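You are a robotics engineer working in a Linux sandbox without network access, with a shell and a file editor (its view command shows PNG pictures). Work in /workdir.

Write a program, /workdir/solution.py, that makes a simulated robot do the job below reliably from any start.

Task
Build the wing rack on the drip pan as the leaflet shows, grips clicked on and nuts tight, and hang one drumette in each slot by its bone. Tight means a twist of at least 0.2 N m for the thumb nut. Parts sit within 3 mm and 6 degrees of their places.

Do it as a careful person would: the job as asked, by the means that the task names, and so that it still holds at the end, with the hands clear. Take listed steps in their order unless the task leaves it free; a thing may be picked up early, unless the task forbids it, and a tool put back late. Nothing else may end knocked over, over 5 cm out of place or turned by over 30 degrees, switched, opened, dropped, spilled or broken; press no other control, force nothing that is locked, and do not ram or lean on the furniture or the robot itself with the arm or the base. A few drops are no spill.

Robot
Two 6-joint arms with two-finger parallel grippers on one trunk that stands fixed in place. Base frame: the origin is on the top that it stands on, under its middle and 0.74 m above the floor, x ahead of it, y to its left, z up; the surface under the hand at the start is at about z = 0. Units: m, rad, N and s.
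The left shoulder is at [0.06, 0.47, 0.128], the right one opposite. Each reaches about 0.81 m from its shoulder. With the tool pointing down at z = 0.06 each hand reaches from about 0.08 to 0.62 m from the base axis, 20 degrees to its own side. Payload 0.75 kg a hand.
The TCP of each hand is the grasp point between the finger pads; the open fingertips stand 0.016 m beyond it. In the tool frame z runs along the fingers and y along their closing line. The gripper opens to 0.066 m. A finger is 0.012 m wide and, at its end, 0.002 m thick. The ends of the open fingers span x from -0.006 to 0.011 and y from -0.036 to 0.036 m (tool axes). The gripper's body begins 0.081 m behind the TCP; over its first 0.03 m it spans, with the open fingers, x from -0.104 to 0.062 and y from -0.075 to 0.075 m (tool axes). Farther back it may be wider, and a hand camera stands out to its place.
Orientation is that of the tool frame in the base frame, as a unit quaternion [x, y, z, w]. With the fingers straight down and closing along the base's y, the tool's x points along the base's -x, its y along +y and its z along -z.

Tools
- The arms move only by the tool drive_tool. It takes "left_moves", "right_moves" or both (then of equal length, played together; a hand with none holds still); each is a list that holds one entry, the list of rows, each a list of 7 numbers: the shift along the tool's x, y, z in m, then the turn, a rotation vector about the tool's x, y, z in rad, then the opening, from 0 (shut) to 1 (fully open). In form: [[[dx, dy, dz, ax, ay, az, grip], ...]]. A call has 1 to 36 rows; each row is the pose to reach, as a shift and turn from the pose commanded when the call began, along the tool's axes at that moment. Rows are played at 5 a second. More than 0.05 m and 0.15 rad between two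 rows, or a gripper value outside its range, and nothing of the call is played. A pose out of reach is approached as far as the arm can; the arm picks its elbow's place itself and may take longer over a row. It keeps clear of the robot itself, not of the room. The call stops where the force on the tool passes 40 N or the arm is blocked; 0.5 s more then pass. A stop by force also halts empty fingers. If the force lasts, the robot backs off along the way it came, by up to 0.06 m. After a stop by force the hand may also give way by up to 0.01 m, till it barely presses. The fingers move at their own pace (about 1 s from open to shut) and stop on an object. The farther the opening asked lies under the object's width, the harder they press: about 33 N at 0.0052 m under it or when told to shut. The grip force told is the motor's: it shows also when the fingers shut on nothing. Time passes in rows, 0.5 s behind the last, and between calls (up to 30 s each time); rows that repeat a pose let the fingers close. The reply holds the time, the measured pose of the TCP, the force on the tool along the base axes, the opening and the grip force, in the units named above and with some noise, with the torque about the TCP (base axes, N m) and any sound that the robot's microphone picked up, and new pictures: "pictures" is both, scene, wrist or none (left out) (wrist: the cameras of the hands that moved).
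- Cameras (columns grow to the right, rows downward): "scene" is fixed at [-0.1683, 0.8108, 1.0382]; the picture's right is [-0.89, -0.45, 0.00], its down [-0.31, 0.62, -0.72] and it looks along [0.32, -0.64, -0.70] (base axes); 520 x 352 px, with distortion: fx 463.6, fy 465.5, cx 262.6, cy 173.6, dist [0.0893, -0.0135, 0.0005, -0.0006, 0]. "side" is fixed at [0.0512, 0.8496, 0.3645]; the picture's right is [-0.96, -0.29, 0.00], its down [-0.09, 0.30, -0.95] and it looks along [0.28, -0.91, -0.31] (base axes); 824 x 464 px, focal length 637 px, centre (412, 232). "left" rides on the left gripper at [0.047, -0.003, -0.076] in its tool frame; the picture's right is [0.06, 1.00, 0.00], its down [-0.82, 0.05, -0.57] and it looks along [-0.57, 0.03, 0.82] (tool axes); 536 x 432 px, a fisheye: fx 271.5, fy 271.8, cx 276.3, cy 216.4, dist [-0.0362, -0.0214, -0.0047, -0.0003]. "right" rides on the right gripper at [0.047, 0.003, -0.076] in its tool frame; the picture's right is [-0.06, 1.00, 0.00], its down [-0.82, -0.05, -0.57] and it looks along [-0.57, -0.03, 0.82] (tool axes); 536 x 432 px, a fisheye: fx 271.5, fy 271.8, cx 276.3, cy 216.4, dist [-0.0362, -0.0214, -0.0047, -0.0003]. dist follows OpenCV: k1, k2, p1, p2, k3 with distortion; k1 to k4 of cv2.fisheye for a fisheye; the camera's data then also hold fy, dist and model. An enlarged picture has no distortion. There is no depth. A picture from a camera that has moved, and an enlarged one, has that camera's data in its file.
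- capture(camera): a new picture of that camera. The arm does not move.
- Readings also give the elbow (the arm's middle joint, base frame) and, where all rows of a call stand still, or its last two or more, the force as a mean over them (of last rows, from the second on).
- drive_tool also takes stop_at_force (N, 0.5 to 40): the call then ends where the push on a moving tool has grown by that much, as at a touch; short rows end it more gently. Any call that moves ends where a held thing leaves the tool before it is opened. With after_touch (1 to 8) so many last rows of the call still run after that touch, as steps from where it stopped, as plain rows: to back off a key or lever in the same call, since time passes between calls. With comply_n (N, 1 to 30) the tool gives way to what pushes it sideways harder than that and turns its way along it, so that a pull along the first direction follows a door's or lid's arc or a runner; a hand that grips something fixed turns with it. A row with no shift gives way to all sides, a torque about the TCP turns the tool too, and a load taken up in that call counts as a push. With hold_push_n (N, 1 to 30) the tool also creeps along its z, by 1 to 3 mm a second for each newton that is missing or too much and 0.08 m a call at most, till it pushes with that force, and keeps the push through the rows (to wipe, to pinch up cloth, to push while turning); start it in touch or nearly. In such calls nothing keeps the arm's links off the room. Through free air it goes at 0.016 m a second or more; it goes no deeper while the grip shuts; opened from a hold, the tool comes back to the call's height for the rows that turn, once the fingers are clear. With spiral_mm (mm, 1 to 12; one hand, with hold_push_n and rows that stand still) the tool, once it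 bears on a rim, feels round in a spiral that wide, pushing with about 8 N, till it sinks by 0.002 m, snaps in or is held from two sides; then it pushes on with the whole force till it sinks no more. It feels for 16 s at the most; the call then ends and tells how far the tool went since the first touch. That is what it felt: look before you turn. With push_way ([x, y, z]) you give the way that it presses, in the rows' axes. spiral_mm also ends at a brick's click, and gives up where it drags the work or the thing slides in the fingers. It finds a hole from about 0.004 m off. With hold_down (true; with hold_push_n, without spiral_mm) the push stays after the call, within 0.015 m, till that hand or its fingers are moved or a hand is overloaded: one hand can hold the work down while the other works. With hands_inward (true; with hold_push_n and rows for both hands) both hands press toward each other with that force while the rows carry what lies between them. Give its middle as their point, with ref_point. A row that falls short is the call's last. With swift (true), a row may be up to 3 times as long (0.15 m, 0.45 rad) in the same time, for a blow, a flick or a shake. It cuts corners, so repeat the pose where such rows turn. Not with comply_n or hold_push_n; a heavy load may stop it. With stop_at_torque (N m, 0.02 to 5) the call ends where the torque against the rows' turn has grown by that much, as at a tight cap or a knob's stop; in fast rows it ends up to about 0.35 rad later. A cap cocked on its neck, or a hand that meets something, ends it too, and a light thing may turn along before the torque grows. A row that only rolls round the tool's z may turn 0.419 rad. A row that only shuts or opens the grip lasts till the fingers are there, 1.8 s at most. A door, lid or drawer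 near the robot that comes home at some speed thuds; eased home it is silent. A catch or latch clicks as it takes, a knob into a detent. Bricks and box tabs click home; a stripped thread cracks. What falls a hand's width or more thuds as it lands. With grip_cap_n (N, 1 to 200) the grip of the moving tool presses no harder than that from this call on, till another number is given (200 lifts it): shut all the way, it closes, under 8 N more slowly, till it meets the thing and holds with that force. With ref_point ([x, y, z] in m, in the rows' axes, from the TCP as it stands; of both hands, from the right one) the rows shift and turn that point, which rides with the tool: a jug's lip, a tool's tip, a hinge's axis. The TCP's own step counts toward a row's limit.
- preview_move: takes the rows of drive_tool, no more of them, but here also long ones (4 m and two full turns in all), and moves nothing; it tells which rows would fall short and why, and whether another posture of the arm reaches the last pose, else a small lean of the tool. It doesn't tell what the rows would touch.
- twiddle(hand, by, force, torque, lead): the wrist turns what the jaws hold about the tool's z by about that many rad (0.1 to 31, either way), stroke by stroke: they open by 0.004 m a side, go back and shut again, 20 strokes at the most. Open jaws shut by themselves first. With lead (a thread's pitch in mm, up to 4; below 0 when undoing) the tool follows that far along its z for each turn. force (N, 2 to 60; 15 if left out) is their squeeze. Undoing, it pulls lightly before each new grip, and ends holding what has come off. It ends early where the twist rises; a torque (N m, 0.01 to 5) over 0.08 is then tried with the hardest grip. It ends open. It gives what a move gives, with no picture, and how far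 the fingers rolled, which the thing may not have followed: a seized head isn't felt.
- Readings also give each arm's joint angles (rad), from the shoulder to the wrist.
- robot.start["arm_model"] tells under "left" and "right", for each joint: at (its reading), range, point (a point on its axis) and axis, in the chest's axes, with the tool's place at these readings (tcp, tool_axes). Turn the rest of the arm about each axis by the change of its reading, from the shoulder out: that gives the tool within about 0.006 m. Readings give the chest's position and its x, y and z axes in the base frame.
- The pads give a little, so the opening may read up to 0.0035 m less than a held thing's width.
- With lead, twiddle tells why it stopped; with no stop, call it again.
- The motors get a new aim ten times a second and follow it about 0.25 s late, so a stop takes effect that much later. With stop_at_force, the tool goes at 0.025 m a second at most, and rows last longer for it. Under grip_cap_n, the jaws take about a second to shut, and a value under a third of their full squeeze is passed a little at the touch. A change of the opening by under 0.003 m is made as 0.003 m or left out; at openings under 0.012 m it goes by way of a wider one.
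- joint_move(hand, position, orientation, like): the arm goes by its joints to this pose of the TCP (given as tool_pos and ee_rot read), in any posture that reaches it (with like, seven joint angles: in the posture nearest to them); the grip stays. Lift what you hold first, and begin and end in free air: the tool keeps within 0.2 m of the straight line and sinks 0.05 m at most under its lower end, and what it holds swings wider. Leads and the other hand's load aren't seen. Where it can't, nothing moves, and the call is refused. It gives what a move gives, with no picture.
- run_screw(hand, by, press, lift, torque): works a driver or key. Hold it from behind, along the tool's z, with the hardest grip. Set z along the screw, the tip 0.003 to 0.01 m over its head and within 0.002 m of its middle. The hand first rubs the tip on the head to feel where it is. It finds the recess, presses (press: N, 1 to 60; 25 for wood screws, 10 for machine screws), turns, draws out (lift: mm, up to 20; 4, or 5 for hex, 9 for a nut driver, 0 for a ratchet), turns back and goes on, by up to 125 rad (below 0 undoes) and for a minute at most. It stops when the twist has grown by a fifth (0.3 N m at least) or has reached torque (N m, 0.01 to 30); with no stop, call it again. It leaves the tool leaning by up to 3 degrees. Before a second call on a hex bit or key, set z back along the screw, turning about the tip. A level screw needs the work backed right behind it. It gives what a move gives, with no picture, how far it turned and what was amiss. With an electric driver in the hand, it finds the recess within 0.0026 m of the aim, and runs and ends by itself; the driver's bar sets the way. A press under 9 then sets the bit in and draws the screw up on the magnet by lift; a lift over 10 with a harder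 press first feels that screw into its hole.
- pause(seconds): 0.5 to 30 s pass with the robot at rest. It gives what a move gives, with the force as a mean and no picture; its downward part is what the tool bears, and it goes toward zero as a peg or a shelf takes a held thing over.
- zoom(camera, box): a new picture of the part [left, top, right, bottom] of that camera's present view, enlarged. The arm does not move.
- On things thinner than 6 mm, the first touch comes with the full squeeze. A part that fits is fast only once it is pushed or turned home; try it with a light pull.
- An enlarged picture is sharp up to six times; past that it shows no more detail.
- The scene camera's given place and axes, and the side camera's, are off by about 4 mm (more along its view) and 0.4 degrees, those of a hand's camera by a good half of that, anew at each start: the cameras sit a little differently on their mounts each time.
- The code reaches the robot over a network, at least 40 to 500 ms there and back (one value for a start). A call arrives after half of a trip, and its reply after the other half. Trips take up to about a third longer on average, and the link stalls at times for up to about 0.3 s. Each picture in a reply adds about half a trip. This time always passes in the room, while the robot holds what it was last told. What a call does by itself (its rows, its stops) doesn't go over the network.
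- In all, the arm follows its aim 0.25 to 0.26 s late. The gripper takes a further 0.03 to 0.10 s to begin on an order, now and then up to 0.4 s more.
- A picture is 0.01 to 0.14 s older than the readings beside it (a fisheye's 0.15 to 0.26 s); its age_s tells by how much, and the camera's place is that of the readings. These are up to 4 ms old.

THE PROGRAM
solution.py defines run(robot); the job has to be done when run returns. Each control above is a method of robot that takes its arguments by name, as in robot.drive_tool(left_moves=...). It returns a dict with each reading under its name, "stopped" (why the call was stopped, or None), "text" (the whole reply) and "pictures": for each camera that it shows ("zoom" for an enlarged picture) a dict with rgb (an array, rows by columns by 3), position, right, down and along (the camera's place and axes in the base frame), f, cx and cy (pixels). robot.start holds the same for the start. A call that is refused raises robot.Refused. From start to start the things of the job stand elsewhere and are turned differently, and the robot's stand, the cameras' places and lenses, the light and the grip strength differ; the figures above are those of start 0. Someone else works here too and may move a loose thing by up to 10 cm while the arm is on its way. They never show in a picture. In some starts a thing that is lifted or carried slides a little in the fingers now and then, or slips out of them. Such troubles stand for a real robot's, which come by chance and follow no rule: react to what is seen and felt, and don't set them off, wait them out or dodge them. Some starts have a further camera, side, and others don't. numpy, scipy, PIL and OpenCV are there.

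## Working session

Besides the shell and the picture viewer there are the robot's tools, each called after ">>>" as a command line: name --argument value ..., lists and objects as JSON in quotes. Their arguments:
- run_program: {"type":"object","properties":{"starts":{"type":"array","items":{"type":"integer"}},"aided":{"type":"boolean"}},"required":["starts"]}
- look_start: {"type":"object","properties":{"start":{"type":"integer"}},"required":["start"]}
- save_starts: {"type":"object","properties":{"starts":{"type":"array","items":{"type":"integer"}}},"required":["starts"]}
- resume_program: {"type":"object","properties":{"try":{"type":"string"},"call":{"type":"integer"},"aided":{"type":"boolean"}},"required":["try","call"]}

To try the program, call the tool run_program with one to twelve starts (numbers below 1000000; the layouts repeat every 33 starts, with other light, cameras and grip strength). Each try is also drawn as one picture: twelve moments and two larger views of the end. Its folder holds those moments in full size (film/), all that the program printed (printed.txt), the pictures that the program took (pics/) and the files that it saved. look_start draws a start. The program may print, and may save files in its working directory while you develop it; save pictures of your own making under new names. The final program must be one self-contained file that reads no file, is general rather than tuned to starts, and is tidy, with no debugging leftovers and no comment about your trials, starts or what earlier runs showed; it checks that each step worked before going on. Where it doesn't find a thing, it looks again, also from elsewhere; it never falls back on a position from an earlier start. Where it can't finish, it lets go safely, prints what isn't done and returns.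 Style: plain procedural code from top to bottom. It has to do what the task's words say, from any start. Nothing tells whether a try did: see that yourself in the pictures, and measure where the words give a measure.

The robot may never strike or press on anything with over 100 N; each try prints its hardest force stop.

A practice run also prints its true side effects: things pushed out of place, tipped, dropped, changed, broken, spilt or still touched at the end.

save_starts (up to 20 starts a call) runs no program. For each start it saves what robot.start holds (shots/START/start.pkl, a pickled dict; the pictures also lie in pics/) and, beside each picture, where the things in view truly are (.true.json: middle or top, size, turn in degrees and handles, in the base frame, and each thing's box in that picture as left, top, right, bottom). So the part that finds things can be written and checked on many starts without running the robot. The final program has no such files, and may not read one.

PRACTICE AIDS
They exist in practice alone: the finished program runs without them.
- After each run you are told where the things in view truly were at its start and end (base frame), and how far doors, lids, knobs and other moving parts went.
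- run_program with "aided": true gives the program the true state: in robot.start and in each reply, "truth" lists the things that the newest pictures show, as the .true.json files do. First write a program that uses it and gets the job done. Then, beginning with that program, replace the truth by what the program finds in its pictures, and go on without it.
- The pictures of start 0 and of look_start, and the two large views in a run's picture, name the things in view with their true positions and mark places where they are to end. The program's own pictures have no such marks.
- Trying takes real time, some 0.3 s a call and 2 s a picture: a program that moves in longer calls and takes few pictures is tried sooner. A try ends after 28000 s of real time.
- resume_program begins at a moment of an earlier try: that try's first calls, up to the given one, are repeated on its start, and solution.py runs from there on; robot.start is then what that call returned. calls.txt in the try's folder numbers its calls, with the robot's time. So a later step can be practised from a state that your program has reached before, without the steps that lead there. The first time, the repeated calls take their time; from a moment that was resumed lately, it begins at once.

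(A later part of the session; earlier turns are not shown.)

```bash
cd /workdir && sed -n 88,232p src/20_shapes.py
```

```text
    balls = [(body.mean(0), np.linalg.norm(body - body.mean(0), axis=1).max() + MM) for body in bodies]
    points = np.vstack(bodies + [edges[:, POINT]])
    bulk = points[np.unique((points / (5 * MM)).round(), axis=0, return_index=True)[1]]
    return dict(edges=edges, solids=solids, balls=balls, bulk=bulk, size=np.linalg.norm(bulk, axis=1).max(),
                corners=points[ConvexHull(points).vertices], middle=(middle * MM if middle else bulk[:, 2].mean()) * UP)


def lowest_of(pose, shape):
    return pose[0][2] + (shape["corners"] @ pose[1][2]).min()


def resting(shape, rot, point):
    """The pose in which a shape, turned so, rests on this point's level with its middle over it."""
    return point - flat(rot @ shape["middle"]) - lowest_of((np.zeros(3), rot), shape) * UP, rot


def square(half):
    return rectangle(half, half)


def box(x, y, z):
    return np.array([(a, b, c) for a in x for b in y for c in z], float)


SOCKET_X, SOCKET_TOP, RIB_Y, RIB_TOP, TAB_TOP, RING_TOP, PAN_FLOOR = 136.0, 38.0, 98.0, 26.5, 15.6, 12.3, 4.0
GRIP_HEIGHT, CUP_HEIGHT, SHOULDER, STUD_TOP, NUT_HEIGHT = 18.0, 28.0, 106.0, 124.0, 17.0
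PLATE_TOP, HANDLE_TOP, SLOT_PITCH, SLOT_END, SLOT_SEAT, PLATE_EDGE = 4.0, 20.0, 42.0, 24.0, 29.7, 51.0
KNOB_FOOT, KNOB_TOP, KNUCKLE = 67.5, 84.0, 68.3   # a drumette hangs on the plate at the height of its KNUCKLE
PLATE_FOOT, RACK_TOP = PAN_FLOOR + SHOULDER, PAN_FLOOR + SHOULDER + PLATE_TOP
INWARD, SLOPE_IN, UNDERSIDE = (-1, 0), (-1, 1), (0, -1)


def pan_shape():
    hole = dict(cue=DARKER, kind=MARKED, fine=True)
    socket = np.vstack([loop(square(12.45), SOCKET_TOP, 3), loop(square(9.86), SOCKET_TOP, 3, SLOPE_IN, fine=True),
                        loop(square(8.3), SOCKET_TOP - 2.4, 3, INWARD, SLOPE_IN, **hole)])
    tab = loop([(36, 88), (36, 108), (-36, 108), (-36, 88)], TAB_TOP, 4, closed=False, cue=WARMER, radius=0.5, kind=SMOOTH)
    rib = np.vstack([loop(rectangle(24, 1), RIB_TOP, 4, (1, 1), fine=True),
                     loop(rectangle(24, 2), RIB_TOP - 1.5, 4, (1, 0), (1, 1), **hole)])
    edges = [loop(rectangle(154.6, 84.5, 14), 19.7, 6, cue=WARMER, radius=1, kind=SMOOTH),
             both_ends([shifted(socket, (SOCKET_X, 0, 0)), tab, shifted(rib, (0, RIB_Y, 0))]),
             circle(28.1, RING_TOP, 40, cue=DARKER, kind=MARKED), circle(25, RING_TOP, 40, SLOPE_IN, fine=True),
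             circle(23.5, RING_TOP - 1.5, 40, INWARD, SLOPE_IN, **hole)]
    bodies = [prism(square(12.45), 0, SOCKET_TOP - 3) + (SOCKET_X, 0, 0), box((-35, 35), (84, 107), (12, TAB_TOP - 0.5))]
    return make_shape(edges, [body * (side, side, 1) for body in bodies for side in (1, -1)])


def grip_shape():
    body, cap, seam, rounded = rectangle(31, 9), rectangle(33, 9, 3.3), 10.5, dict(radius=3.1, kind=SMOOTH)
    corners = [line((x, y, 0), (x, y, seam), (x, 0, 0), (0, y, 0), 2, cue=LESS_RED) for x, y in body]
    return make_shape([loop(cap, GRIP_HEIGHT, 2, cue=LESS_RED, **rounded), loop(cap, seam, 2, cap=UNDERSIDE, **rounded),
                       loop(body, seam, 2), loop(body, 0, 2, cap=UNDERSIDE, cue=LESS_RED), *corners],
                      [prism(rectangle(32, 8), seam + 1, GRIP_HEIGHT - 1), prism(body, 0, seam)])


def flanks(body, step, **style):
    """The outline of a round body's side."""
    edges = body_edges(body, step, **style)
    return edges[edges[:, KIND] == SMOOTH]


def cup_shape():
    wall = lathe([(22.5, 0), (22.5, CUP_HEIGHT)], 48)
    return make_shape([circle(22.5, CUP_HEIGHT, 60), circle(19.55, CUP_HEIGHT, 60, INWARD),
                       circle(22.5, 0, 60, cap=UNDERSIDE), flanks(wall, 3)], [wall])


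def post_shape():
    shaft, stud = prism(square(8), 0, SHOULDER), lathe([(3, SHOULDER + 1), (3, STUD_TOP - 1), (2.1, STUD_TOP)], 16)
    corner = line([8, 8, 2], [8, 8, SHOULDER - 2], [1, 0, 0], [0, 1, 0], 3, radius=0.3, kind=SMOOTH)
    return make_shape([loop(square(8), SHOULDER, 1.5), loop(square(8), 0, 1.5, cap=UNDERSIDE),
                       body_edges(stud, 1.5, sharp=False), circle(2.1, STUD_TOP, 16, (1, 1), fine=True)]
                      + [shifted(corner, angle=k * np.pi / 2) for k in range(4)], [shaft, stud])


def nut_shape():
    head, collar = lathe([(13.1, 5.5), (13.1, NUT_HEIGHT)], 24), lathe([(7, 0), (7, 5.5)], 16)
    hole = dict(cue=DARKER, kind=MARKED, fine=True)
    return make_shape([circle(13.1, NUT_HEIGHT, 48, cue=BRIGHTER), circle(13.1, 5.5, 48, cap=UNDERSIDE, cue=BRIGHTER),
                       flanks(head, 2, cue=BRIGHTER), circle(7, 0, 24, cap=UNDERSIDE), flanks(collar, 2),
                       circle(3.1, NUT_HEIGHT, 20, INWARD, **hole), circle(3.4, 0, 20, INWARD, UNDERSIDE, **hole)],
                      [head, collar])


def plate_shape():
    end, edge, mouth = 149, PLATE_EDGE, PLATE_EDGE - 7
    corners, teeth = [(end, SLOT_END), (end, mouth), (end - 5, edge)], [end]
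    for x in (2.5 - np.arange(6)) * SLOT_PITCH:
        corners += [(x + 10.9, edge), (x + 5.9, mouth), (x + 5.9, SLOT_END),
                    (x - 5.9, SLOT_END), (x - 5.9, mouth), (x - 10.9, edge)]
        teeth += [x + 5.9, x - 5.9]
    corners += [(5 - end, edge), (-end, mouth), (-end, -SLOT_END)]
    hole = shifted(circle(4, PLATE_TOP, 20, INWARD, cue=DARKER, kind=MARKED), (SOCKET_X, 0, 0))
    bodies = [prism(rectangle(59.3, 2.4), 0, HANDLE_TOP), prism(rectangle(end, SLOT_END), 0, PLATE_TOP - 1)]
    bodies += [box(pair, (2 - edge, edge - 2), (0, PLATE_TOP - 1)) for pair in np.reshape(teeth + [-end], (-1, 2))]
    return make_shape([both_ends([loop(corners, PLATE_TOP, 4, closed=False), hole]),
                       loop(rectangle(59.3, 2.4), HANDLE_TOP, 3.3)], bodies)


def drumette_shape(yaw=None):
    """Meat and knuckle are oval, their long axis at this yaw; without one, round."""
    def oval(rings, count):
        sizes = [((a + b) / 2, (a + b) / 2, z) if yaw is None else (a, b, z) for a, b, z in rings]
        return np.vstack([lathe([(1, 1)], count) * size for size in sizes]) @ spin(yaw or 0).T

    meat = oval([(10, 9.5, 0), (15.1, 13.7, 4.2), (17.2, 16, 10), (18.1, 16.8, 20), (16.1, 14.4, 31.5), (11.7, 11, 40.6), (6, 5.6, 48)], 20)
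    knob = oval([(4.5, 4.5, KNOB_FOOT), (8.2, 8.3, 69.3), (9, 8.4, 71.3), (10, 8.2, 75), (9.4, 7.7, 80), (6.7, 5.5, 83.2), (2.5, 2, KNOB_TOP)], 24)
    neck = lathe([(4.7, 48), (4.3, KNOB_FOOT)], 16)
    return make_shape([body_edges(meat, 5, sharp=False, cue=GREENER), body_edges(neck, 2.5, sharp=False),
                       body_edges(knob, 1.5, sharp=False)], [meat, neck, knob], middle=23)


def leaflet_shape():
    """The leaflet on its stand: its outline, its darkest drawing, and the walls behind and beside it."""
    face = np.vstack([loop(rectangle(152.5, 211), 0, 12, cue=DARKER),
                      shifted(loop(rectangle(27.5, 49.5, 4), 0, 4, cue=BRIGHTER, kind=MARKED), (-107, -98.5, 0))])
    face = shifted(face, (152.5, 0, 0))
    face[:, :12] = (face[:, :12].reshape(-1, 4, 3) @ turn([0, -60 * DEG, 0]).T).reshape(-1, 12)
    stand = np.array([(x, y, z) for x, z in ((0, -3), (153, 262), (200, 262), (200, -3)) for y in (-211, 211)], float)
    return make_shape([shifted(face, (0, 0, 3))], [stand, box((200, 300), (-800, 800), (0, 700)), box((-700, 300), (-790, -690), (0, 700))])


def plain_shape(*bodies):
    """Something that only stands in the way."""
    return make_shape([body_edges(body, 12) for body in bodies], bodies)


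@lru_cache(maxsize=None)
def fingers_shape(width):
    """Both fingers in the tool frame, at an opening in whole mm."""
    sections = ((16, (-2.1, 8), 1.5), (-38, (-19, 19), 25), (-60, (-27, 24), 32), (-81, (-22, 26), 36))
    finger = np.vstack([box(xs, (0, thickness), [z]) for z, xs, thickness in sections])
    knuckle = box((0, 26), (5, 30), (-46, -81))
    return plain_shape(*((body + (0, width / 2, 0)) * (1, side, 1) for body in (finger, knuckle) for side in (1, -1)))


HAND_BODY = plain_shape(box((-32, 26), (-76, 76), (-74, -110)), box((-105, -25), (-25, 25), (-90, -150)),
                        box((20, 63), (-9, 9), (-65, -98)), lathe([(30, -110), (46, -140), (46, -230)], 8))
SHAPES = dict(pan=pan_shape(), grip=grip_shape(), cup=cup_shape(), post=post_shape(), plate=plate_shape(),
              nut=nut_shape(), drumette=drumette_shape(), leaflet=leaflet_shape(),
              board=plain_shape(box((-234, 66), (-54, 54), (-8, 0)), *(prism(square(13), 0, 20) + (x, 0, 0) for x in (-44, 44))),
              rest=plain_shape(box((-150, 150), (-54, 54), (-20, -12)), *(box((x, x + 12), (-44, 44), (-12, -1)) for x in (-90, 78))),
              tray=make_shape([loop(rectangle(107, 68, 15), 11, 5)], [prism(rectangle(109, 70, 15), 0, 4)]))
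OVAL_DRUMETTES = [drumette_shape(yaw * DEG) for yaw in range(0, 180, 30)]
PAN_BULK = plain_shape(box((-155, 155), (-85, 85), (0, 20)), box((-36, 36), (-108, 108), (12, 33)))
```

```bash
cd /workdir && cat src/40_motion.py src/45_setup.py
```

```text
# ---------------------------------------------------------------- moving an arm
# Poses are true poses. Each is turned into the command that makes the soft, sticky joints stop there.

STIFFNESS = np.array([43.0, 265, 227, 10, 37, 10.4])           # N m per rad
SAG = np.array([0, 3.0, 3.0, 15, 12, 0]) * 1e-3                # rad per N m of the arm's own weight
PLAY = np.array([3.2, 10.5, 6.5, 1.2, 1.2, 5.0]) * 1e-3         # rad lost to friction
FULL_OPENING = 0.066


class Trouble(Exception):
    """A step did not work; it may be tried again."""


def lose(thing):
    """Mark a thing as one that has to be searched for. Returns the trouble to raise."""
    thing.update(lost=True, seat=None)
    return Trouble(f"a {thing['name']} is not where it was")


def call(control, **arguments):
    try:
        reply = getattr(LINK["robot"], control)(**arguments)
    except LINK["robot"].Refused as refusal:
        raise Trouble(f"{control} was refused: {refusal}") from refusal
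    if "left_tool_pos" in reply:
        LINK["reading"] = reply
    for grip in named("grip"):
        grip["clicked"] |= bool(grip["hand"]) and "snap" in str(reply.get("heard"))
    return reply


def held_by(hand):
    return next((thing for thing in THINGS if thing["hand"] == hand), None)


def aim_of(hand):
    """The true pose that the hand was last sent to."""
    return forward(hand, ARM[hand]["joints"] + ARM[hand]["offsets"]["value"])[:2]


def slipped_out(hand):
    thing = held_by(hand)
    return thing is not None and opening(hand) < 0.5 * thing["width"]


def command_for(hand, push=None):
    """The pose to command for the wanted joint angles, pushing with this force."""
    arm = ARM[hand]
    push = arm["push"] if push is None else push
    pos, rot, axes, points = forward(hand, arm["joints"] + arm["offsets"]["value"])
    wrist = pos - WRIST_TO_TCP * rot[:, 2]
    weights = ((1, 7.8, 0.3 * points[1] + 0.7 * points[2]), (2, 7.2, 0.37 * points[2] + 0.63 * wrist),
               (4, 7.0, wrist + 0.09 * rot[:, 2]))
    torque = sum(weight * jacobian(axes, points, at)[2] * (np.arange(6) <= last) for last, weight, at in weights)
    extra = SAG * torque + PLAY * arm["way"] + arm["bias"] + push @ jacobian(axes, points, pos)[:3] / STIFFNESS
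    return forward(hand, arm["joints"] + extra)[:2]


def take_stock(hand):
    """After a call that ended on its own: go on from where the hand is."""
    arm = ARM[hand]
    arm.update(joints=read_joints(hand), command=read_pose(hand), way=np.zeros(6), bias=np.zeros(6),
               push=np.zeros(3), in_step=False)


def get_in_step(hand):
    """Give the command anew in the base frame, since rows only tell changes. The hand must be free."""
    if not ARM[hand]["in_step"]:
        pos, rot = command_for(hand)
        call("joint_move", hand=hand, position=pos.tolist(), orientation=Rotation.from_matrix(rot).as_quat().tolist())
        ARM[hand].update(command=(pos, rot), in_step=True)


def play(hand, commands, **options):
    arm, rows, last = ARM[hand], [], ARM[hand]["command"]
    for pos, rot in commands:
        shift, twist = pos - last[0], turn_vector(rot @ last[1].T)
        count = int(max(norm(shift) / 0.049, norm(twist) / 0.148)) + 1
        rows += [nudged(last, np.r_[shift, twist] * (k + 1) / count) for k in range(count)]
        last = pos, rot
    for first in range(0, len(rows), 36):
        steps = [compose(inverse(arm["command"]), pose) for pose in rows[first:first + 36]]
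        moves = [[*shift.tolist(), *turn_vector(twist).tolist(), arm["grip"]] for shift, twist in steps]
        reply = call("drive_tool", **{hand + "_moves": [moves]}, **options)
        arm["command"] = rows[first:first + 36][-1]
        if reply["stopped"]:
            take_stock(hand)
            raise Trouble(f"the {hand} hand was stopped: {reply['stopped']}")
    (pos, rot), aim = tool_pose(hand), aim_of(hand)
    if norm(pos - aim[0]) > 0.04 or norm(turn_vector(rot @ aim[1].T)) > 0.25:
        take_stock(hand)
        get_in_step(hand)
        raise Trouble(f"the {hand} hand did not get to where it was sent")
    if slipped_out(hand):
        raise Trouble(f"the {held_by(hand)['name']} slipped out of the fingers")


def follow(hand, poses, rest=0):
    arm, commands = ARM[hand], []
    for pose in poses:
        joints = solve_joints(hand, pose, arm["joints"] + arm["offsets"]["value"]) - arm["offsets"]["value"]
        arm["way"] = np.clip(arm["way"] + (joints - arm["joints"]) / 0.002, -1, 1)
        arm["joints"] = joints
        commands.append(command_for(hand))
    play(hand, commands + commands[-1:] * rest)


def between(hand, start, end, step, ease=False):
    """Poses on the straight way, turning the way round that the wrist can."""
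    (yaw, lean), (end_yaw, end_lean) = yaw_and_lean(start[1]), yaw_and_lean(end[1])
    swing = wrap((end_yaw - roll_of(hand, end)) - (yaw - roll_of(hand, start)))
    change = roll_of(hand, end) - roll_of(hand, start) + swing
    angle = np.hypot(change, norm(end_lean - lean))
    count = int(max(norm(end[0] - start[0]) / step, angle / min(0.14, 8 * step))) + 1
    shares = list(np.arange(1, count + 1) / count)
    if ease:
        shares[-1:] = 1 - np.array([0.45, 0.15, 0]) / count
    return [within_reach(hand, (start[0] + share * (end[0] - start[0]),
                                turn(lean + share * (end_lean - lean)) @ pointing_down(yaw + share * change)))
            for share in shares]


def move(hand, pose, step=0.012, rest=0):
    follow(hand, between(hand, aim_of(hand), pose, step, ease=step > 0.005), rest)


def rise(hand, height, step=0.012):
    move(hand, raised(aim_of(hand), height), step)


def settle(hand, tolerance=1.2 * MM, height=3 * MM, tip=None, roll=0.009):
    """Correct until the tip (a point in the tool frame) is this near its aim, unless it rests on something.

    The heavy joints stick, so the last millimetres sideways are made up with the wrist.
    """
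    arm, tip = ARM[hand], np.zeros(3) if tip is None else tip
    for attempt in range(8):
        joints = read_joints(hand)
        pos, rot, axes, points = forward(hand, joints + arm["offsets"]["value"])
        rates, error = jacobian(axes, points, pos + rot @ tip)[:3], arm["joints"] - joints
        miss = rates @ error
        stretch = jacobian(axes, points, pos - WRIST_TO_TCP * rot[:, 2])[:2, 1:3] @ error[1:3]
        heavy = abs(miss[2]) > height or norm(stretch) > 3 * MM
        step = error * [abs(error[0]) > 0.004, heavy, heavy, 0, 0, abs(error[5]) > roll]
        if miss[2] < -0.011 or abs(miss[2]) < height and norm(miss[:2]) < tolerance and (attempt > 2 or not step.any()):
            break
        arm["way"] = np.where(np.abs(step) > 0.002, np.sign(step), arm["way"])
        step *= 0.8
        step[3:5] = np.linalg.lstsq(rates[:2, 3:5], (miss - rates @ step)[:2], rcond=0.05)[0]
        step[3:5] *= 0.6 + 0.4 * ramp(norm(step[3:5]), 0.005, 0.015)
        arm["bias"] = np.clip(arm["bias"] + step, -0.025, 0.025)
        play(hand, [command_for(hand)] * 2)
    return miss


def press(hand, force):
    """Build up a downward push from where the hand is aimed, or take it back."""
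    start, end = ARM[hand]["push"], -force * UP
    ARM[hand]["push"], rows = end, int(norm(end - start) / 4) + 1
    if norm(end - start):
        play(hand, [command_for(hand, start + min(row / rows, 1) * (end - start)) for row in range(1, rows + 2)])


def set_grip(hand, width, **options):
    ARM[hand]["grip"] = float(np.clip(width / FULL_OPENING, 0, 1))
    play(hand, [ARM[hand]["command"]], **options)


def roll(hand, angle, width, step=0.41, **options):
    """Set the opening, then roll the tool about its own axis. Tells why it was stopped, if it was."""
    arm = ARM[hand]
    arm["grip"] = width / FULL_OPENING
    rows = [[0, 0, 0, 0, 0, float(part), arm["grip"]] for part in np.linspace(0, angle, int(abs(angle) / step) + 2)]
    stopped = call("drive_tool", **{hand + "_moves": [rows]}, **options)["stopped"]
    sense = np.sign(arm["model"]["axis"][5] @ arm["model"]["rot"][:, 2])
    arm.update(joints=arm["joints"] + [0, 0, 0, 0, 0, sense * angle], command=turned_by(arm["command"], angle))
    if stopped:
        take_stock(hand)
    return stopped


# ---------------------------------------------------------------- keeping clear

def gap_to(points, shape):
    return min((points @ planes[:, :3].T + planes[:, 3]).max(1).min() for planes in shape["solids"])


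def surroundings(hand, ignore=(), alone=False):
    """What this hand may run into, as (pose, shape)."""
    found = [(pose_of(thing), thing["shape"]) for thing in THINGS
             if thing["value"] is not None and thing["hand"] != hand and not any(thing is one for one in ignore)]
    return found + FIXTURES + [(tool_pose(other(hand)), shape) for shape in (HAND_BODY, fingers_shape(66)) if not alone]


def least_gap(parts, things, enough=0.03):
    """The least gap between two lists of (pose, shape)."""
    least = enough
    for (pos, rot), shape in parts:
        points = shape["bulk"] @ rot.T + pos
        low, high = points.min(0) - least, points.max(0) + least
        for (at, axes), solid in things:
            if norm(np.clip(at, low, high) - at) < solid["size"]:
                near = solid["bulk"] @ axes.T + at
                if (near.min(0) < high).all() and (near.max(0) > low).all():
                    least = min(least, gap_to((near - pos) @ rot, shape), gap_to((points - at) @ axes, solid))
    return least


def clearance(pose, width, things, load=None, enough=0.03):
    """The least gap between the hand at this pose, with its load (pose in the hand, shape), and the things."""
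    parts = [(pose, HAND_BODY), (pose, fingers_shape(round(width / MM)))]
    return least_gap(parts + ([(compose(pose, load[0]), load[1])] if load else []), things, enough)


def posture_cost(hand, pose, width, lift=0.0):
    """How awkward it is for the arm to stand here, over the bare table, and to rise by lift."""
    tips, body = lowest_of(pose, fingers_shape(round(width / MM))), lowest_of(pose, HAND_BODY)
    if tips < 0.001 or body < 0.008 or not can_reach(hand, pose) or not can_reach(hand, raised(pose, lift)):
        return np.inf
    spare = min(spare_reach(hand, pose), spare_reach(hand, raised(pose, lift)))
    return (3 * ramp(spare, 0.035, 0) ** 2 + (roll_of(hand, pose) / np.pi) ** 2 + (np.arccos(min(-pose[1][2, 2], 1)) / 0.65) ** 2
            + 2 * ramp(tips, 0.004, 0.001) + 2 * ramp(body, 0.025, 0.008))


def way_out(pose):
    """The level direction in which the tool leaves this pose if it is under the rack, else zero."""
    x, y, z = on_pan(pose[0])
    under = bool(seated("plate")) and abs(x) < 0.17 and abs(y) < 0.085 and z < 0.105
    return under * np.sign(on_pan(pose[0] - 0.1 * pose[1][:, 2])[1]) * named("pan")[0]["value"][1][:, 1]


def backed_off(pose, distance):
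    """The tool pose drawn up so far along the fingers' inner faces, and out from under the rack."""
    closing, over_rim = pose[1][:, 1], np.clip(pose[0][2] + distance - 0.045, 0, distance)
    return pose[0] + distance * unit(UP - closing[2] * closing) + over_rim * way_out(pose), pose[1]


def lift_out(hand, height):
    """Lift what the hand holds, and draw it out from under the rack."""
    pose, outward = aim_of(hand), way_out(aim_of(hand))
    if not outward.any():
        return rise(hand, height, 0.008)
    pos, rot = backed_off(pose, height)
    move(hand, (pos, rot), 0.006)
    move(hand, (pos + 0.07 * outward + 0.015 * UP, rot), 0.008)


def crowding_cost(pose, width, things, lift=0.0):
    """How near the hand comes to these things when it stands here and when it rises by lift."""
    poses = [backed_off(pose, share * lift) for share in ((0, 0.5, 1, 1.5, 2) if way_out(pose).any() else (0, 1))]
    body = least_gap([(one, HAND_BODY) for one in poses], things, 0.02)
    gap = least_gap([(one, fingers_shape(round(width / MM))) for one in poses], things, min(body, 0.006))
    return 4 * ramp(gap, 0.006, 0) ** 2 + 40 * ramp(gap, 0.0005, -0.005) + 4 * ramp(body, 0.02, 0) ** 2


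def cheapest(options, further_cost, limit=24.0):
    """The option whose cost is least once the further cost, which is slow to reckon, is added. None if none will do."""
    best = None
    for option in sorted(options, key=lambda option: option["cost"]):
        cost = option["cost"] + further_cost(option) if option["cost"] < limit else limit
        if cost < limit:
            best, limit = dict(option, cost=cost), cost
    return best


def travel(hand, goal, rest=2):
    """Go to a pose in free air, as high over the things as need be."""
    arm, thing = ARM[hand], held_by(hand)
    start, goal, things = aim_of(hand), within_reach(hand, goal), surroundings(hand)
    load, width = thing and (thing["value"], thing["shape"]), opening(hand)
    hang = start[0][2] - lowest_of(compose(start, load[0]), load[1]) if thing else 0
    lowest = max(hang, 0.02) + (0.11 if norm(flat(goal[0] - start[0])) > 0.08 else 0)
    step, routes = 0.025 if thing else 0.04, []
    ends = [clearance(pose, width, things, load) for pose in (start, goal)]
    for height in lowest + np.arange(0, 0.25, 0.03):
        over = [within_reach(hand, raised(pose, max(0, height - pose[0][2]))) for pose in (start, goal)]
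        stops = [start] + [pose for pose, end in zip(over, (start, goal)) if pose[0][2] > end[0][2] + MM] + [goal]
        legs = list(zip(stops, stops[1:]))
        short = max(min(0.025, *(gap + 0.25 * norm(pose[0] - end[0]) for gap, end in zip(ends, (start, goal))))
                    - clearance(pose, width, things, load) for a, b in legs for pose in between(hand, a, b, 0.03))
        routes.append((short, height, legs))
        if short < 4 * MM:
            break
    legs = min(routes, key=lambda route: route[0] + 0.02 * route[1])[2]
    arm["bias"] = np.zeros(6)
    follow(hand, [pose for a, b in legs for pose in between(hand, a, b, step, ease=True)], rest)
    get_in_step(hand)


def park(hand):
    """Rest the hand beside its own shoulder, out of the other's way."""
    place = np.array([0.3, 0.45 * side_of(hand), 0.27])
    if norm(aim_of(hand)[0] - place) > 0.05:
        travel(hand, (place, pointing_down(0)), rest=0)


# ---------------------------------------------------------------- taking pictures

def viewpoint(hand, point, yaw, distance, pitch, off):
    """The tool pose whose camera sees the point so far off the fingers' direction."""
    rot = pointing_down(yaw, pitch)
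    camera = point - distance * rot @ [-np.sin(off), 0, np.cos(off)]
    return camera - rot @ ARM[hand]["mount"]["value"][0], rot


def wide_view(hand):
    return make_view(hand, call("capture", camera=hand)["pictures"][hand])


def close_view(hand, points, margin=12):
    """An enlarged picture of these points, or the whole one if they spread too far."""
    arm = ARM[hand]
    pos, rot = compose(tool_pose(hand), arm["mount"]["value"])
    pixels = to_pixels(arm["lens"], (np.array(points) - pos) @ rot)
    middle, half = (pixels.max(0) + pixels.min(0)) / 2, np.maximum(np.ptp(pixels, axis=0) / 2 + margin, 36)
    corners = np.clip([middle - half, middle + half], 0, arm["size"])
    if half.max() > 150 or np.ptp(corners, axis=0).min() < 30:
        return wide_view(hand)
    return make_view(hand, call("zoom", camera=hand, box=corners.astype(int).ravel().tolist())["pictures"]["zoom"])
def set_up(robot):
    start = robot.start
    LINK.update(robot=robot, reading=start)
    BELIEF.update(cov=np.zeros((0, 0)), estimates=[])
    THINGS.clear()
    chest, level = np.array(start["chest position"]), np.eye(3)
    for hand in HANDS:
        given, picture = start["arm_model"][hand], start["pictures"][hand]
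        model = dict(at=np.array(given["at"])[JOINTS], axis=unit(np.array(given["axis"])[JOINTS]),
                     point=np.array(given["point"])[JOINTS] + chest, tcp=np.array(given["tcp"]) + chest,
                     rot=orthonormal(np.array(given["tool_axes"]).T), range=np.array(given["range"])[JOINTS].T)
        mount = compose(inverse(read_pose(hand)), camera_pose(picture))
        ARM[hand] = dict(model=model, given_mount=mount, grip=1.0, table=[], size=picture["rgb"].shape[1::-1],
                         lens={key: picture[key] for key in ("f", "fy", "cx", "cy", "dist", "model")},
                         offsets=new_estimate([0.02, 0.015, 0.02, 0.035, 0.04, 0.035], value=np.zeros(6)),
                         mount=new_estimate(spread(2.5, 2.5, 0.3, 0.3), value=mount))
        take_stock(hand)
    for name, count in dict(pan=1, leaflet=1, grip=2, cup=1, post=2, plate=1, nut=2, drumette=12).items():
        for _ in range(count):
            new_thing(name, SHAPES[name])
    pole = plain_shape(lathe([(58, 0), (58, 30), (24, 110)], 12), lathe([(24, 0), (24, 700)], 12))
    base = plain_shape(lathe([(128, 0), (128, 25), (87, 90), (87, 172)], 16))   # with the berth that the arm gives it
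    FIXTURES[:] = [((np.zeros(3), level), pole)] + [((flat(shoulder(hand)), level), base) for hand in HANDS]
```

```bash
cd /workdir && cat src/50_find.py
```

```text
# ---------------------------------------------------------------- finding things

CELL = 2.5 * MM
TABLE = np.stack(np.meshgrid(np.arange(-0.1, 0.72, CELL), np.arange(-0.7, 0.7, CELL), 0.0, indexing="ij"), -1)[:, :, 0]


def open_pixels(view, height=0.0):
    """Which pixels show what lies at this height, rather than the robot, the rack, the leaflet or the lens's rim."""
    level, known = 0.022 if height < 0.08 else RACK_TOP * MM + 0.005, view.setdefault("open", {})
    if level not in known:
        rows, columns = view["image"].shape[:2]
        pixels = np.stack(np.meshgrid(np.arange(2, columns, 4), np.arange(2, rows, 4)), -1)
        pos, rot = eye(view)
        rays = to_rays(view["lens"], pixels.reshape(-1, 2)) @ rot.T
        ends = pos + rays * ((pos[2] - level) / np.maximum(-rays[:, [2]], 0.1))
        solids = [solid for solid in blockers(view) if solid[0] is None or solid[0]["name"] == "leaflet" or solid[0]["seat"]]
        free = ~hidden(ends, pos, solids).reshape(pixels.shape[:2]) & in_picture(view, pixels)
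        known[level] = cv2.resize(cv2.erode(free.astype(np.uint8) * 255, np.ones((3, 3))), (columns, rows))
    return known[level]


def shows(view, pixels, height):
    return (sample(open_pixels(view, height), pixels) > 127) & in_picture(view, pixels)


def colours(view):
    """Lightness, redness and blueness of every pixel, as logarithms."""
    logs = np.log(view["image"] + 8)
    return np.dstack([logs[..., 1], logs[..., 0] - logs[..., 1], logs[..., 2] - logs[..., 1]])


def learn_table_colour(view):
    usable = colours(view)[(open_pixels(view) > 127) & (view["image"].max(2) < 250)]
    ARM[view["hand"]]["table"].append(np.median(usable[usable[:, 0] > np.percentile(usable[:, 0], 65)], axis=0))


def tint_of(name, view):
    """How much each pixel looks like this kind, by its colour relative to the bare table."""
    relative = colours(view) - np.median(ARM[view["hand"]]["table"], axis=0)
    return TINTS[name](*np.moveaxis(relative, 2, 0)).astype(np.float32)


TINTS = dict(
    pan=lambda light, red, blue: ramp(light, -0.2, -0.5) * ramp(blue - red, -0.05, 0.1),
    grip=lambda light, red, blue: ramp(red, 0.45, 0.7) * ramp(red + blue, 0.25, 0.5),
    nut=lambda light, red, blue: ramp(light, -0.65, -1.3) * ramp(red - blue, 0.45, 0.25),
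    drumette=lambda light, red, blue: ramp(red, 0.2, 0.35) * ramp(red + blue, -0.25, -0.1) * ramp(red + blue, 0.5, 0.3))
BLOTS = dict(pan=(10, 154, 84, 24), grip=(14, 32, 9, 8), nut=(14, 11, 11, 8), drumette=(27, 14, 14, 12))


def sight_weights(view, height):
    """How well the view shows each cell of the table's grid at this height, and at which pixel."""
    points, camera = TABLE + height * UP, eye(view)
    pixels = project(view, points, camera)
    way = camera[0] - points
    distance = np.linalg.norm(way, axis=2)
    weight = (way[..., 2] / distance).clip(0) ** 4 / np.maximum(distance / 0.3, 0.7)
    return (weight * shows(view, pixels, height)).astype(np.float32), pixels


def peaks(score, kinds, count, apart):
    """The best cells of a score map, as (score, position, which kind of pattern scored there)."""
    score, found = score.copy(), []
    for _ in range(count):
        at = np.unravel_index(score.argmax(), score.shape)
        found.append((score[at], TABLE[at], kinds[at]))
        score[np.linalg.norm(TABLE - TABLE[at], axis=2) < apart] = -1
    return found


def blot_scores(name, views, yaws, level=0.0):
    """For each cell, how well a blot of this thing's colour and size fits there, and at which of the yaws."""
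    height, length, width, border = np.array(BLOTS[name]) * MM
    total, weights = 0, 0.03
    for view in views:
        weight, pixels = sight_weights(view, level + height)
        total, weights = total + weight * (2 * sample(tint_of(name, view), pixels) - 1), weights + weight
    half = int((np.hypot(length, width) + border) / CELL) + 1
    grid, scores = np.stack(np.mgrid[-half:half + 1, -half:half + 1], -1) * CELL, []
    for yaw in yaws:
        outside = (np.abs(grid @ spin(yaw)[:2, :2]) - (length, width)).max(2)
        core, rim = outside < 0, (outside > CELL) & (outside < CELL + border)
        pattern = 0.6 * core / core.sum() - 0.4 * rim / rim.sum()
        scores.append(cv2.filter2D(total / weights, -1, pattern.astype(np.float32), borderType=cv2.BORDER_CONSTANT))
    return np.max(scores, 0), np.argmax(scores, 0)


def slopes_at(view, pixels):
    """How fast the logarithm of each colour changes to the right and downward at these pixels."""
    if "slopes" not in view:
        logs = cv2.GaussianBlur(np.log(view["image"] + 12), (0, 0), 0.8)
        view["slopes"] = [cv2.Sobel(logs, -1, dx, 1 - dx, scale=1000).astype(np.int16) for dx in (1, 0)]
    return [sample(slope, pixels) / np.float32(8000) for slope in view["slopes"]]


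def outline_scores(shape, views, poses, allowed, used=4):
    """For each allowed cell, how well this shape's edges show if it is there, and at which of the poses."""
    block, sights = 14, [sight_weights(view, poses[0][0][2] + 0.02)[0] for view in views]
    best, best_pose = np.full(allowed.shape, -1.0), np.zeros(allowed.shape, int)
    for i, j in np.unique(np.argwhere(allowed) // block, axis=0) * block:
        cells = np.s_[i:i + block, j:j + block]
        ranking = np.argsort([-sight[cells].mean() for sight in sights])
        for number, (shift, rot) in enumerate(poses):
            places = TABLE[cells].reshape(-1, 3) + shift
            probe = dict(shape=shape, value=(places.mean(0), rot), hand=None)
            total, count = 0, 20
            for view in (views[k] for k in ranking[:used]):
                own, _, normals, cues = expected_edges(view, probe, solids_of(probe, probe["value"], shape))
                if len(own):
                    pick = np.linspace(0, len(own) - 1, min(len(own), 70)).astype(int)
                    pixels = project(view, places[:, None] + own[pick] @ rot.T)
                    seen = shows(view, pixels, shift[2])
                    (dx, dy), (nx, ny) = slopes_at(view, pixels), normals[pick].T[..., None]
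                    across, along = dx * nx + dy * ny, np.abs(dx * ny - dy * nx).mean(2)
                    across = np.where(cues[pick].any(1), (across * cues[pick]).sum(2), np.abs(across).mean(2)).clip(0)
                    total, count = total + (seen * (across - along) / (across + along + 0.03)).sum(1), count + seen.sum(1)
            score = (total / count + np.zeros(len(places))).reshape(best[cells].shape)
            best_pose[cells] = np.where(score > best[cells], number, best_pose[cells])
            best[cells] = np.maximum(score, best[cells])
    return best, best_pose


def area(x, y):
    return (TABLE[..., 0] > x[0]) & (TABLE[..., 0] < x[1]) & (TABLE[..., 1] > y[0]) & (TABLE[..., 1] < y[1])


def around(point, radius):
    return np.linalg.norm(TABLE - flat(point), axis=2) < radius


EVERYWHERE = area((0.04, 0.69), (-0.68, 0.68)) | area((-0.07, 0.05), (-0.38, 0.38))
# half sizes of the patch round each kind in which no other thing's middle can stand
FOOTPRINTS = dict(pan=(160, 92), grip=(36, 14), cup=(26, 26), post=(20, 20), plate=(150, 52), nut=(18, 18),
                  drumette=(26, 26), leaflet=(112, 220))
# per kind: the height it stands at, how unsure that, its lean and yaw are, its yaws, its least score and share of edges
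STANDING = dict(pan=(0, 0.2, 0.1, 4, range(-40, 41, 4), 0.2, 0.4), leaflet=(-3, 1, 0.3, 0.5, [0], 0.25, 0.4),
                grip=(5, 4, 4, 6, range(0, 180, 10), 0.55, 0.33), cup=(0, 0.5, 0.2, 0, [0], 0.25, 0.33),
                post=(8, 1, 0.7, 5, [0], 0.15, 0.36), plate=(20, 1.5, 0.3, 2, range(-12, 13, 4), 0.25, 0.4),
                nut=(5, 4, 3, 0, [0], 0.25, 0.4), drumette=(5, 1.5, 1.5, 10, [0], 0.2, 0.3))
# per kind: the levels in mm on which it may come to rest when it has fallen
LEVELS = dict(nut=(4, RACK_TOP), post=(4, 18), plate=(4, 20, RACK_TOP + 8))
FALLEN = spread(5, 5, 10, 9)


def postures(name, yaw):
    """The orientations in which a kind may come to rest."""
    if name == "grip":
        return [spin(yaw) @ turn([roll * DEG, 0, 0]) for roll in (0, 90, -90, 30, -30, 60, -60, 180)]
    if name == "plate":
        return [spin(angle * DEG) for angle in range(0, 180, 4)]
    level, tilts, step = dict(nut=((0, 180), (40, 65, 90), 45), cup=((0, 180), (18, 90), 45),
                              post=((0,), (90,), 8), drumette=((0,), (55, 97), 24))[name]
    return ([tilted(0, tilt * DEG) for tilt in level]
            + [tilted(toward * DEG, tilt * DEG) for tilt in tilts for toward in range(0, 360, step)])


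def unclaimed(thing):
    """The cells where this thing may be, given where the others are."""
    free = EVERYWHERE.copy()
    for (pos, _), shape in FIXTURES[:3]:
        free &= np.linalg.norm(TABLE - pos, axis=2) > shape["bulk"][:, 0].max() + 0.006
    for one in THINGS:
        if one is not thing and one["value"] is not None and not one["hand"] and (not one["seat"] or one["name"] == "grip"):
            if one["name"] != "pan" or thing["name"] in ("cup", "nut") and not thing["plan"]:
                middle = spot_on(one, 0.1) if one["name"] == "leaflet" else middle_of(one)
                free &= (np.abs((TABLE - middle) @ spin(heading(one)))[..., :2] > np.array(FOOTPRINTS[one["name"]]) * MM).any(2)
    return free


def best_views(views, point, count):
    def worth(view):
        camera = eye(view)
        pixels = project(view, point + 0.025 * np.array([[1, 0, 0], [-1, 0, 0], [0, 1, 0], [0, -1, 0], [0, 0, 1]]), camera)
        return shows(view, pixels[None], point[2]).mean() ** 2 * unit(camera[0] - point)[2] / norm(camera[0] - point)
    return [view for view in sorted(views, key=worth, reverse=True)[:count] if worth(view) > 0]


def prospects(name, views, allowed, count, level=None):
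    """The points that look most like this kind, as (score, point, guesses): upright, or lying anyhow on this level."""
    height, z, lean, turned, yaws, least_score, _ = STANDING[name]
    shape, yaws, upright = SHAPES[name], np.array(yaws) * DEG, level is None
    base = (height if upright else level) * MM * UP
    sigma = spread(25 if name == "pan" else 5, z, turned, lean) if upright else FALLEN
    if name in BLOTS:
        patterns = [[spin(yaw)] if upright else postures(name, yaw) for yaw in yaws]
        scores, best = blot_scores(name, views, yaws, 0 if upright else base[2] - 4 * MM)
    else:
        patterns = [[rot] for rot in (map(spin, yaws) if upright else postures(name, 0))]
        scores, best = outline_scores(shape, views, [resting(shape, rot, base) for rot, in patterns], allowed, 4 if upright else 1)
    return [(score, point + base, [(resting(shape, rot, point + base), sigma) for rot in patterns[number]])
            for score, point, number in peaks(np.where(allowed, scores, -1), best, count, 0.026) if score > least_score]


def tried_out(thing, views, point, guesses):
    """The match of that guess for a thing near this point which shows best. The thing stays unknown."""
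    views, results = best_views(views, point + 0.02 * UP, 3), []
    for guess in guesses:
        set_thing(thing, *guess)
        results.append(match(views, [thing])[0])
    thing["value"] = None
    return max(results, key=lambda result: (result["share"] - 0.2) * result["count"])


def spot(things, views, region):
    """Find things of one kind that stand upright in these views. Returns those that were not found."""
    name, missing = things[0]["name"], list(things)
    for thing in things:
        thing.update(value=None, hand=None, inspected=name not in ("grip", "cup", "nut"))
    places = prospects(name, views, region & unclaimed(things[0]), len(things) + 3)
    if name not in BLOTS:
        places.sort(key=lambda place: -place[0] - tried_out(things[0], views, *place[1:])["share"])
    for _, point, guesses in places:
        if missing and unclaimed(missing[0])[tuple(((point - TABLE[0, 0])[:2] / CELL).round().astype(int))]:
            if fit_best(best_views(views, point + 0.02 * UP, 3), missing[:1], guesses, need=STANDING[name][-1]):
                missing.pop(0)
            else:
                missing[0]["value"] = None
    return missing


def has_room(thing, pose):
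    """Whether a thing at this pose would be outside all other things."""
    cores = np.array([pose[0] + pose[1] @ middle for middle, _ in thing["shape"]["balls"]])
    others = [(pose_of(one), one["shape"]) for one in THINGS if one is not thing and one["value"] is not None]
    return cores[:, 2].min() > -MM and all(gap_to((cores - pos) @ rot, shape) > -MM for (pos, rot), shape in others + FIXTURES)


def sightings(thing, views, region):
    """The poses, upright or fallen, in which these views may show a thing; the likeliest first."""
    name, found = thing["name"], []
    thing.update(value=None, hand=None, shape=SHAPES[name], inspected=False)
    for level in LEVELS.get(name, (4,)):
        allowed = region & (unclaimed(thing) if level < RACK_TOP else around(named("pan")[0]["value"][0], 0.16))
        for score, point, guesses in prospects(name, views, allowed, 3 if name in BLOTS else 8, level):
            result = tried_out(thing, views, point, guesses)
            if result["share"] > (0.2 if name in BLOTS else 0.3) and has_room(thing, result["pose"]):
                found.append((score * (result["share"] - 0.2) * result["count"], result["pose"]))
                note("sighting", name, score, result["share"], result["count"], result["pose"][0] * 1000, "lean", turn_onto(UP, result["pose"][1][:, 2]) / DEG)
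    return [pose for _, pose in sorted(found, key=lambda one: -one[0])]


def looks_right(view, thing):
    """Whether a thing's colour shows where it is believed to be."""
    least = dict(grip=0.4, nut=0.4, drumette=0.12 * (tilt_of(pose_of(thing)[1]) > 30 * DEG)).get(thing["name"])
    if not least:
        return True
    height, length, width, _ = np.array(BLOTS[thing["name"]]) * MM
    points = np.array([spot_on(thing, x * length, y * width, height) for x in (-0.7, -0.35, 0.35, 0.7) for y in (-0.5, 0, 0.5)])
    pixels, solids = project(view, points), [solid for solid in blockers(view) if solid[0] is not thing]
    seen = in_picture(view, pixels) & ~hidden(points, eye(view)[0], solids)
    return seen.sum() < 3 or sample(tint_of(thing["name"], view), pixels[None])[0, seen].mean() > least


def outline_of(thing, low=-1.0, high=1.0):
    pos, rot = pose_of(thing)
    points = thing["shape"]["bulk"]
    return points[(points[:, 2] > low) & (points[:, 2] < high)] @ rot.T + pos


def look_from(hand, point, yaw, distance=0.3, pitch=0.0, off=10 * DEG):
    """A picture of this point, from farther away if the hand would come near something."""
    things = surroundings(hand)
    for extra in np.arange(0, 0.2, 0.02):
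        pose = within_reach(hand, viewpoint(hand, np.array(point, float), yaw, distance + extra, pitch, off))
        if clearance(pose, FULL_OPENING, things, enough=0.05) > 0.04:
            break
    travel(hand, pose)
    return wide_view(hand)


def face_anew(thing, earlier):
    """Bring a free hand's camera to see a thing well, from another side than in the earlier views. Tells which, if any."""
    middle, points = middle_of(thing), outline_of(thing)[::3]
    ways = [(view["hand"], unit(flat(eye(view)[0] - middle))) for view in earlier]
    solids = [solid for one in THINGS if one is not thing and one["value"] is not None
              for solid in solids_of(one, pose_of(one), one["shape"])]
    options = []
    for hand, yaw, pitch, far in product(HANDS, ALL_ROUND, (-5, 10, 25), (0, 0.04, 0.1)):
        pose = viewpoint(hand, middle, yaw * DEG, 0.125 + thing["shape"]["size"] + far, pitch * DEG, 20 * DEG)
        camera = compose(pose, ARM[hand]["mount"]["value"])[0]
        alike = sum(6 * max(unit(flat(camera - middle)) @ way, 0) ** 2 + (hand != used) for used, way in ways)
        if not held_by(hand):
            cost = posture_cost(hand, pose, FULL_OPENING) + alike + 20 * far + 0.5 * (pitch < 0)
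            options.append(dict(cost=cost, hand=hand, pose=pose, camera=camera))
    best = cheapest(options, lambda option: 8 * hidden(points, option["camera"], solids).mean() + 20 * ramp(
        clearance(option["pose"], FULL_OPENING, surroundings(option["hand"], alone=True)), 0.025, 0.01), 20)
    if best:
        park(other(best["hand"]))
        ARM[best["hand"]]["grip"] = 1.0
        travel(best["hand"], best["pose"])
    return best and best["hand"]


def guesses_for(thing):
    """The ways in which a thing may rest where it was last seen, upright first."""
    name, shape, pose = thing["name"], thing["shape"], thing["value"]
    _, z, lean, turned = STANDING[name][:4]
    point = flat(middle_of(thing)) + max(lowest_of(pose, shape), 0.002) * UP
    upright = resting(shape, spin(heading(thing)), point)
    if name == "post":
        flipped = compose(pose, (SHOULDER * MM * UP, tilted(0, np.pi)))
        others = [compose(one, (shift * MM * UP, np.eye(3))) for one in (pose, flipped) for shift in range(-45, 46, 15)]
    else:
        others = [resting(shape, rot, point) for rot in postures(name, heading(thing))]
    return [(upright, spread(4, z, turned, 0.3))] + [(one, FALLEN) for one in [pose] + others]


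def straighten(thing):
    """A round thing's own yaw means nothing: choose it so that its y axis is level."""
    pos, rot = thing["value"]
    if thing["name"] in ("cup", "nut", "drumette") and tilt_of(rot) > 3 * DEG:
        thing.update(value=(pos, tilted(bearing(rot[:, 2]), tilt_of(rot))), shape=SHAPES[thing["name"]])


def inspect(thing):
    """See from two sides how a thing stands or lies. Tells whether it is there."""
    views, thing["lost"] = [], True
    for _ in range(2):
        hand = face_anew(thing, views)
        if not hand:
            return False
        views.append(close_view(hand, outline_of(thing), 30))
    seen = fit_best(views, [thing], guesses_for(thing), sure=1 if thing["name"] in ("grip", "post") else 0.55)
    seen = seen and has_room(thing, thing["value"]) and any(looks_right(view, thing) for view in views)
    thing.update(inspected=seen, lost=not seen)
    straighten(thing)
    note("inspected", thing["name"], thing["inspected"], thing["value"][0] * 1000, "lean", turn_onto(UP, thing["value"][1][:, 2]) / DEG, "low", lowest_of(thing["value"], thing["shape"]) * 1000)
    return seen


def calibrate(hand):
    """Learn this arm's joint offsets from views of the pan from several sides. Returns the views."""
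    pan, toward, views, good = named("pan")[0], -90 * DEG * side_of(hand), [], 0
    for yaw, pitch, distance, along, across in CALIBRATION_VIEWS * 2:
        centre = pan["value"][0] if pan["value"] else [0.33, 0, 0] + flat(RANDOM.uniform(-0.04, 0.04, 2)) * len(views[:1])
        views.append(look_from(hand, centre + [along, across * side_of(hand), 0], yaw * toward, distance, pitch * DEG))
        learn_table_colour(views[-1])
        if pan["value"] is not None and fit(views[-1:], [pan], 0.3) or not spot([pan], views[-1:], area((0.1, 0.6), (-0.3, 0.3))):
            good += 1
        if good == len(CALIBRATION_VIEWS):
            return views
    raise Trouble("the pan is not to be seen")


CALIBRATION_VIEWS = [(0.5, 0, 0.33, -0.03, 0.03), (0.9, 15, 0.26, -0.04, 0.03), (1.7, 0, 0.24, 0.0, 0.05),
                     (1.2, 25, 0.2, 0.08, 0.02), (0.0, 15, 0.24, 0.0, 0.05), (-0.6, -10, 0.24, -0.08, 0.05),
                     (0.6, -15, 0.2, -0.1, 0.04), (0.2, 20, 0.27, 0.03, 0.03)]
SURVEY_VIEWS = [(0.47, 0.24, 0, 15), (0.33, 0.25, 0, 0), (0.18, 0.22, 0, 0), (0.03, 0.2, 0, 0), (0.3, 0.38, -90, 0), (0.42, 0.42, 0, 0)]


def survey():
    """Calibrate both arms and find what is to be seen from above."""
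    views, pan = [], named("pan")[0]
    for hand in HANDS:
        park(hand)
    for hand in ("right", "left"):
        views += calibrate(hand)
        for x, y, yaw, pitch in SURVEY_VIEWS:
            views.append(look_from(hand, (x, y * side_of(hand), 0), yaw * side_of(hand) * DEG, 0.32, pitch * DEG))
            fit(views[-1:], [pan])
        park(hand)
    x, y, _ = pan["value"][0]
    for name, region in (("leaflet", area((x + 0.14, x + 0.34), (y - 0.12, y + 0.12))), ("grip", EVERYWHERE), ("drumette", EVERYWHERE),
                         ("plate", area((0.15, 0.5), (y + 0.12, y + 0.32))), ("post", area((0.15, 0.62), (y - 0.33, y - 0.1))),
                         ("nut", EVERYWHERE), ("cup", EVERYWHERE)):
        for view in views:
            view.pop("open", None)
        missing = spot(named(name), views, region)
        for thing in missing if name in ("grip", "nut") else ():
            for pose in sightings(thing, views, region)[:1]:
                set_thing(thing, pose, FALLEN)
        note(name, "missing", len(missing), [(t["value"][0] * 1000, round(heading(t) / DEG)) for t in named(name) if t["value"] is not None])
    for thing in THINGS:
        if thing["value"] is None and thing["name"] in ("plate", "post"):
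            find_again(thing)
        thing["home"] = thing["value"]
    near, far = sorted((post["value"][0] for post in named("post")), key=lambda pos: pos[0])
    FIXTURES.append((((near + far) / 2, spin(bearing(far - near))), SHAPES["board"]))
    FIXTURES.append((named("plate")[0]["value"], SHAPES["rest"]))
    for side in (1, -1):
        points = np.array([flat(one["value"][0]) for one in named("drumette") if one["value"] and one["value"][0][1] * side > 0])
        if len(points) == 6 and np.linalg.norm(points - points.mean(0), axis=1).max() < 0.085:
            along = np.linalg.svd(points - points.mean(0))[2][0]
            FIXTURES.append(((points.mean(0), spin(bearing(along))), SHAPES["tray"]))
    return True


def views_round(centre):
    """Pictures from above of the table round this point, one after the other."""
    hand = min(HANDS, key=lambda hand: norm(centre - shoulder(hand)) + (held_by(hand) is not None))
    park(other(hand))
    ARM[hand]["grip"] = 1.0
    yaw = bearing(centre - shoulder(hand))
    for ahead, swing in ((0.03, 0), (-0.06, 0), (0, 1.3), (0, -1.3)):
        yield look_from(hand, centre + spin(yaw) @ [ahead, 0, 0], yaw + swing, 0.28, 10 * DEG)


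def views_all_over():
    for hand in HANDS:
        park(other(hand))
        for x, y, yaw, pitch in SURVEY_VIEWS + [(0.38, 0.03, -60, 15), (0.15, 0.03, -60, 0)]:
            point = [x, y * side_of(hand), 0] + flat(RANDOM.uniform(-0.03, 0.03, 2))
            yield look_from(hand, point, yaw * side_of(hand) * DEG, 0.32, pitch * DEG)


def views_under_rack():
    for hand, x in product(HANDS, (-70, 70)):
        park(other(hand))
        yield look_from(hand, seat_pose(seat(x, 0, 20))[0], -90 * DEG * side_of(hand), 0.27, 30 * DEG, 22 * DEG)


def searches(centre):
    """Ever wider searches for what was last over this point, as (views, region)."""
    views = []
    for view in views_round(centre) if centre is not None else ():
        views.append(view)
        if len(views) % 2 == 0:
            yield views, around(centre, 0.08 + 0.03 * len(views))
    if seated("plate"):
        yield list(views_under_rack()), around(named("pan")[0]["value"][0], 0.17)
    yield list(views_all_over()), EVERYWHERE


def find_again(thing):
    """Search for a thing, and make sure of it from close by."""
    last, wrong = thing["value"], []
    for views, region in searches(last and flat(middle_of(thing))):
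        for pose in sightings(thing, views, region)[:3]:
            set_thing(thing, pose, FALLEN)
            if all(norm(pose[0] - point) > 0.005 for point in wrong) and inspect(thing):
                return
            wrong.append(pose[0])
    thing["value"] = last
    raise Trouble(f"a {thing['name']} is not to be seen")
```

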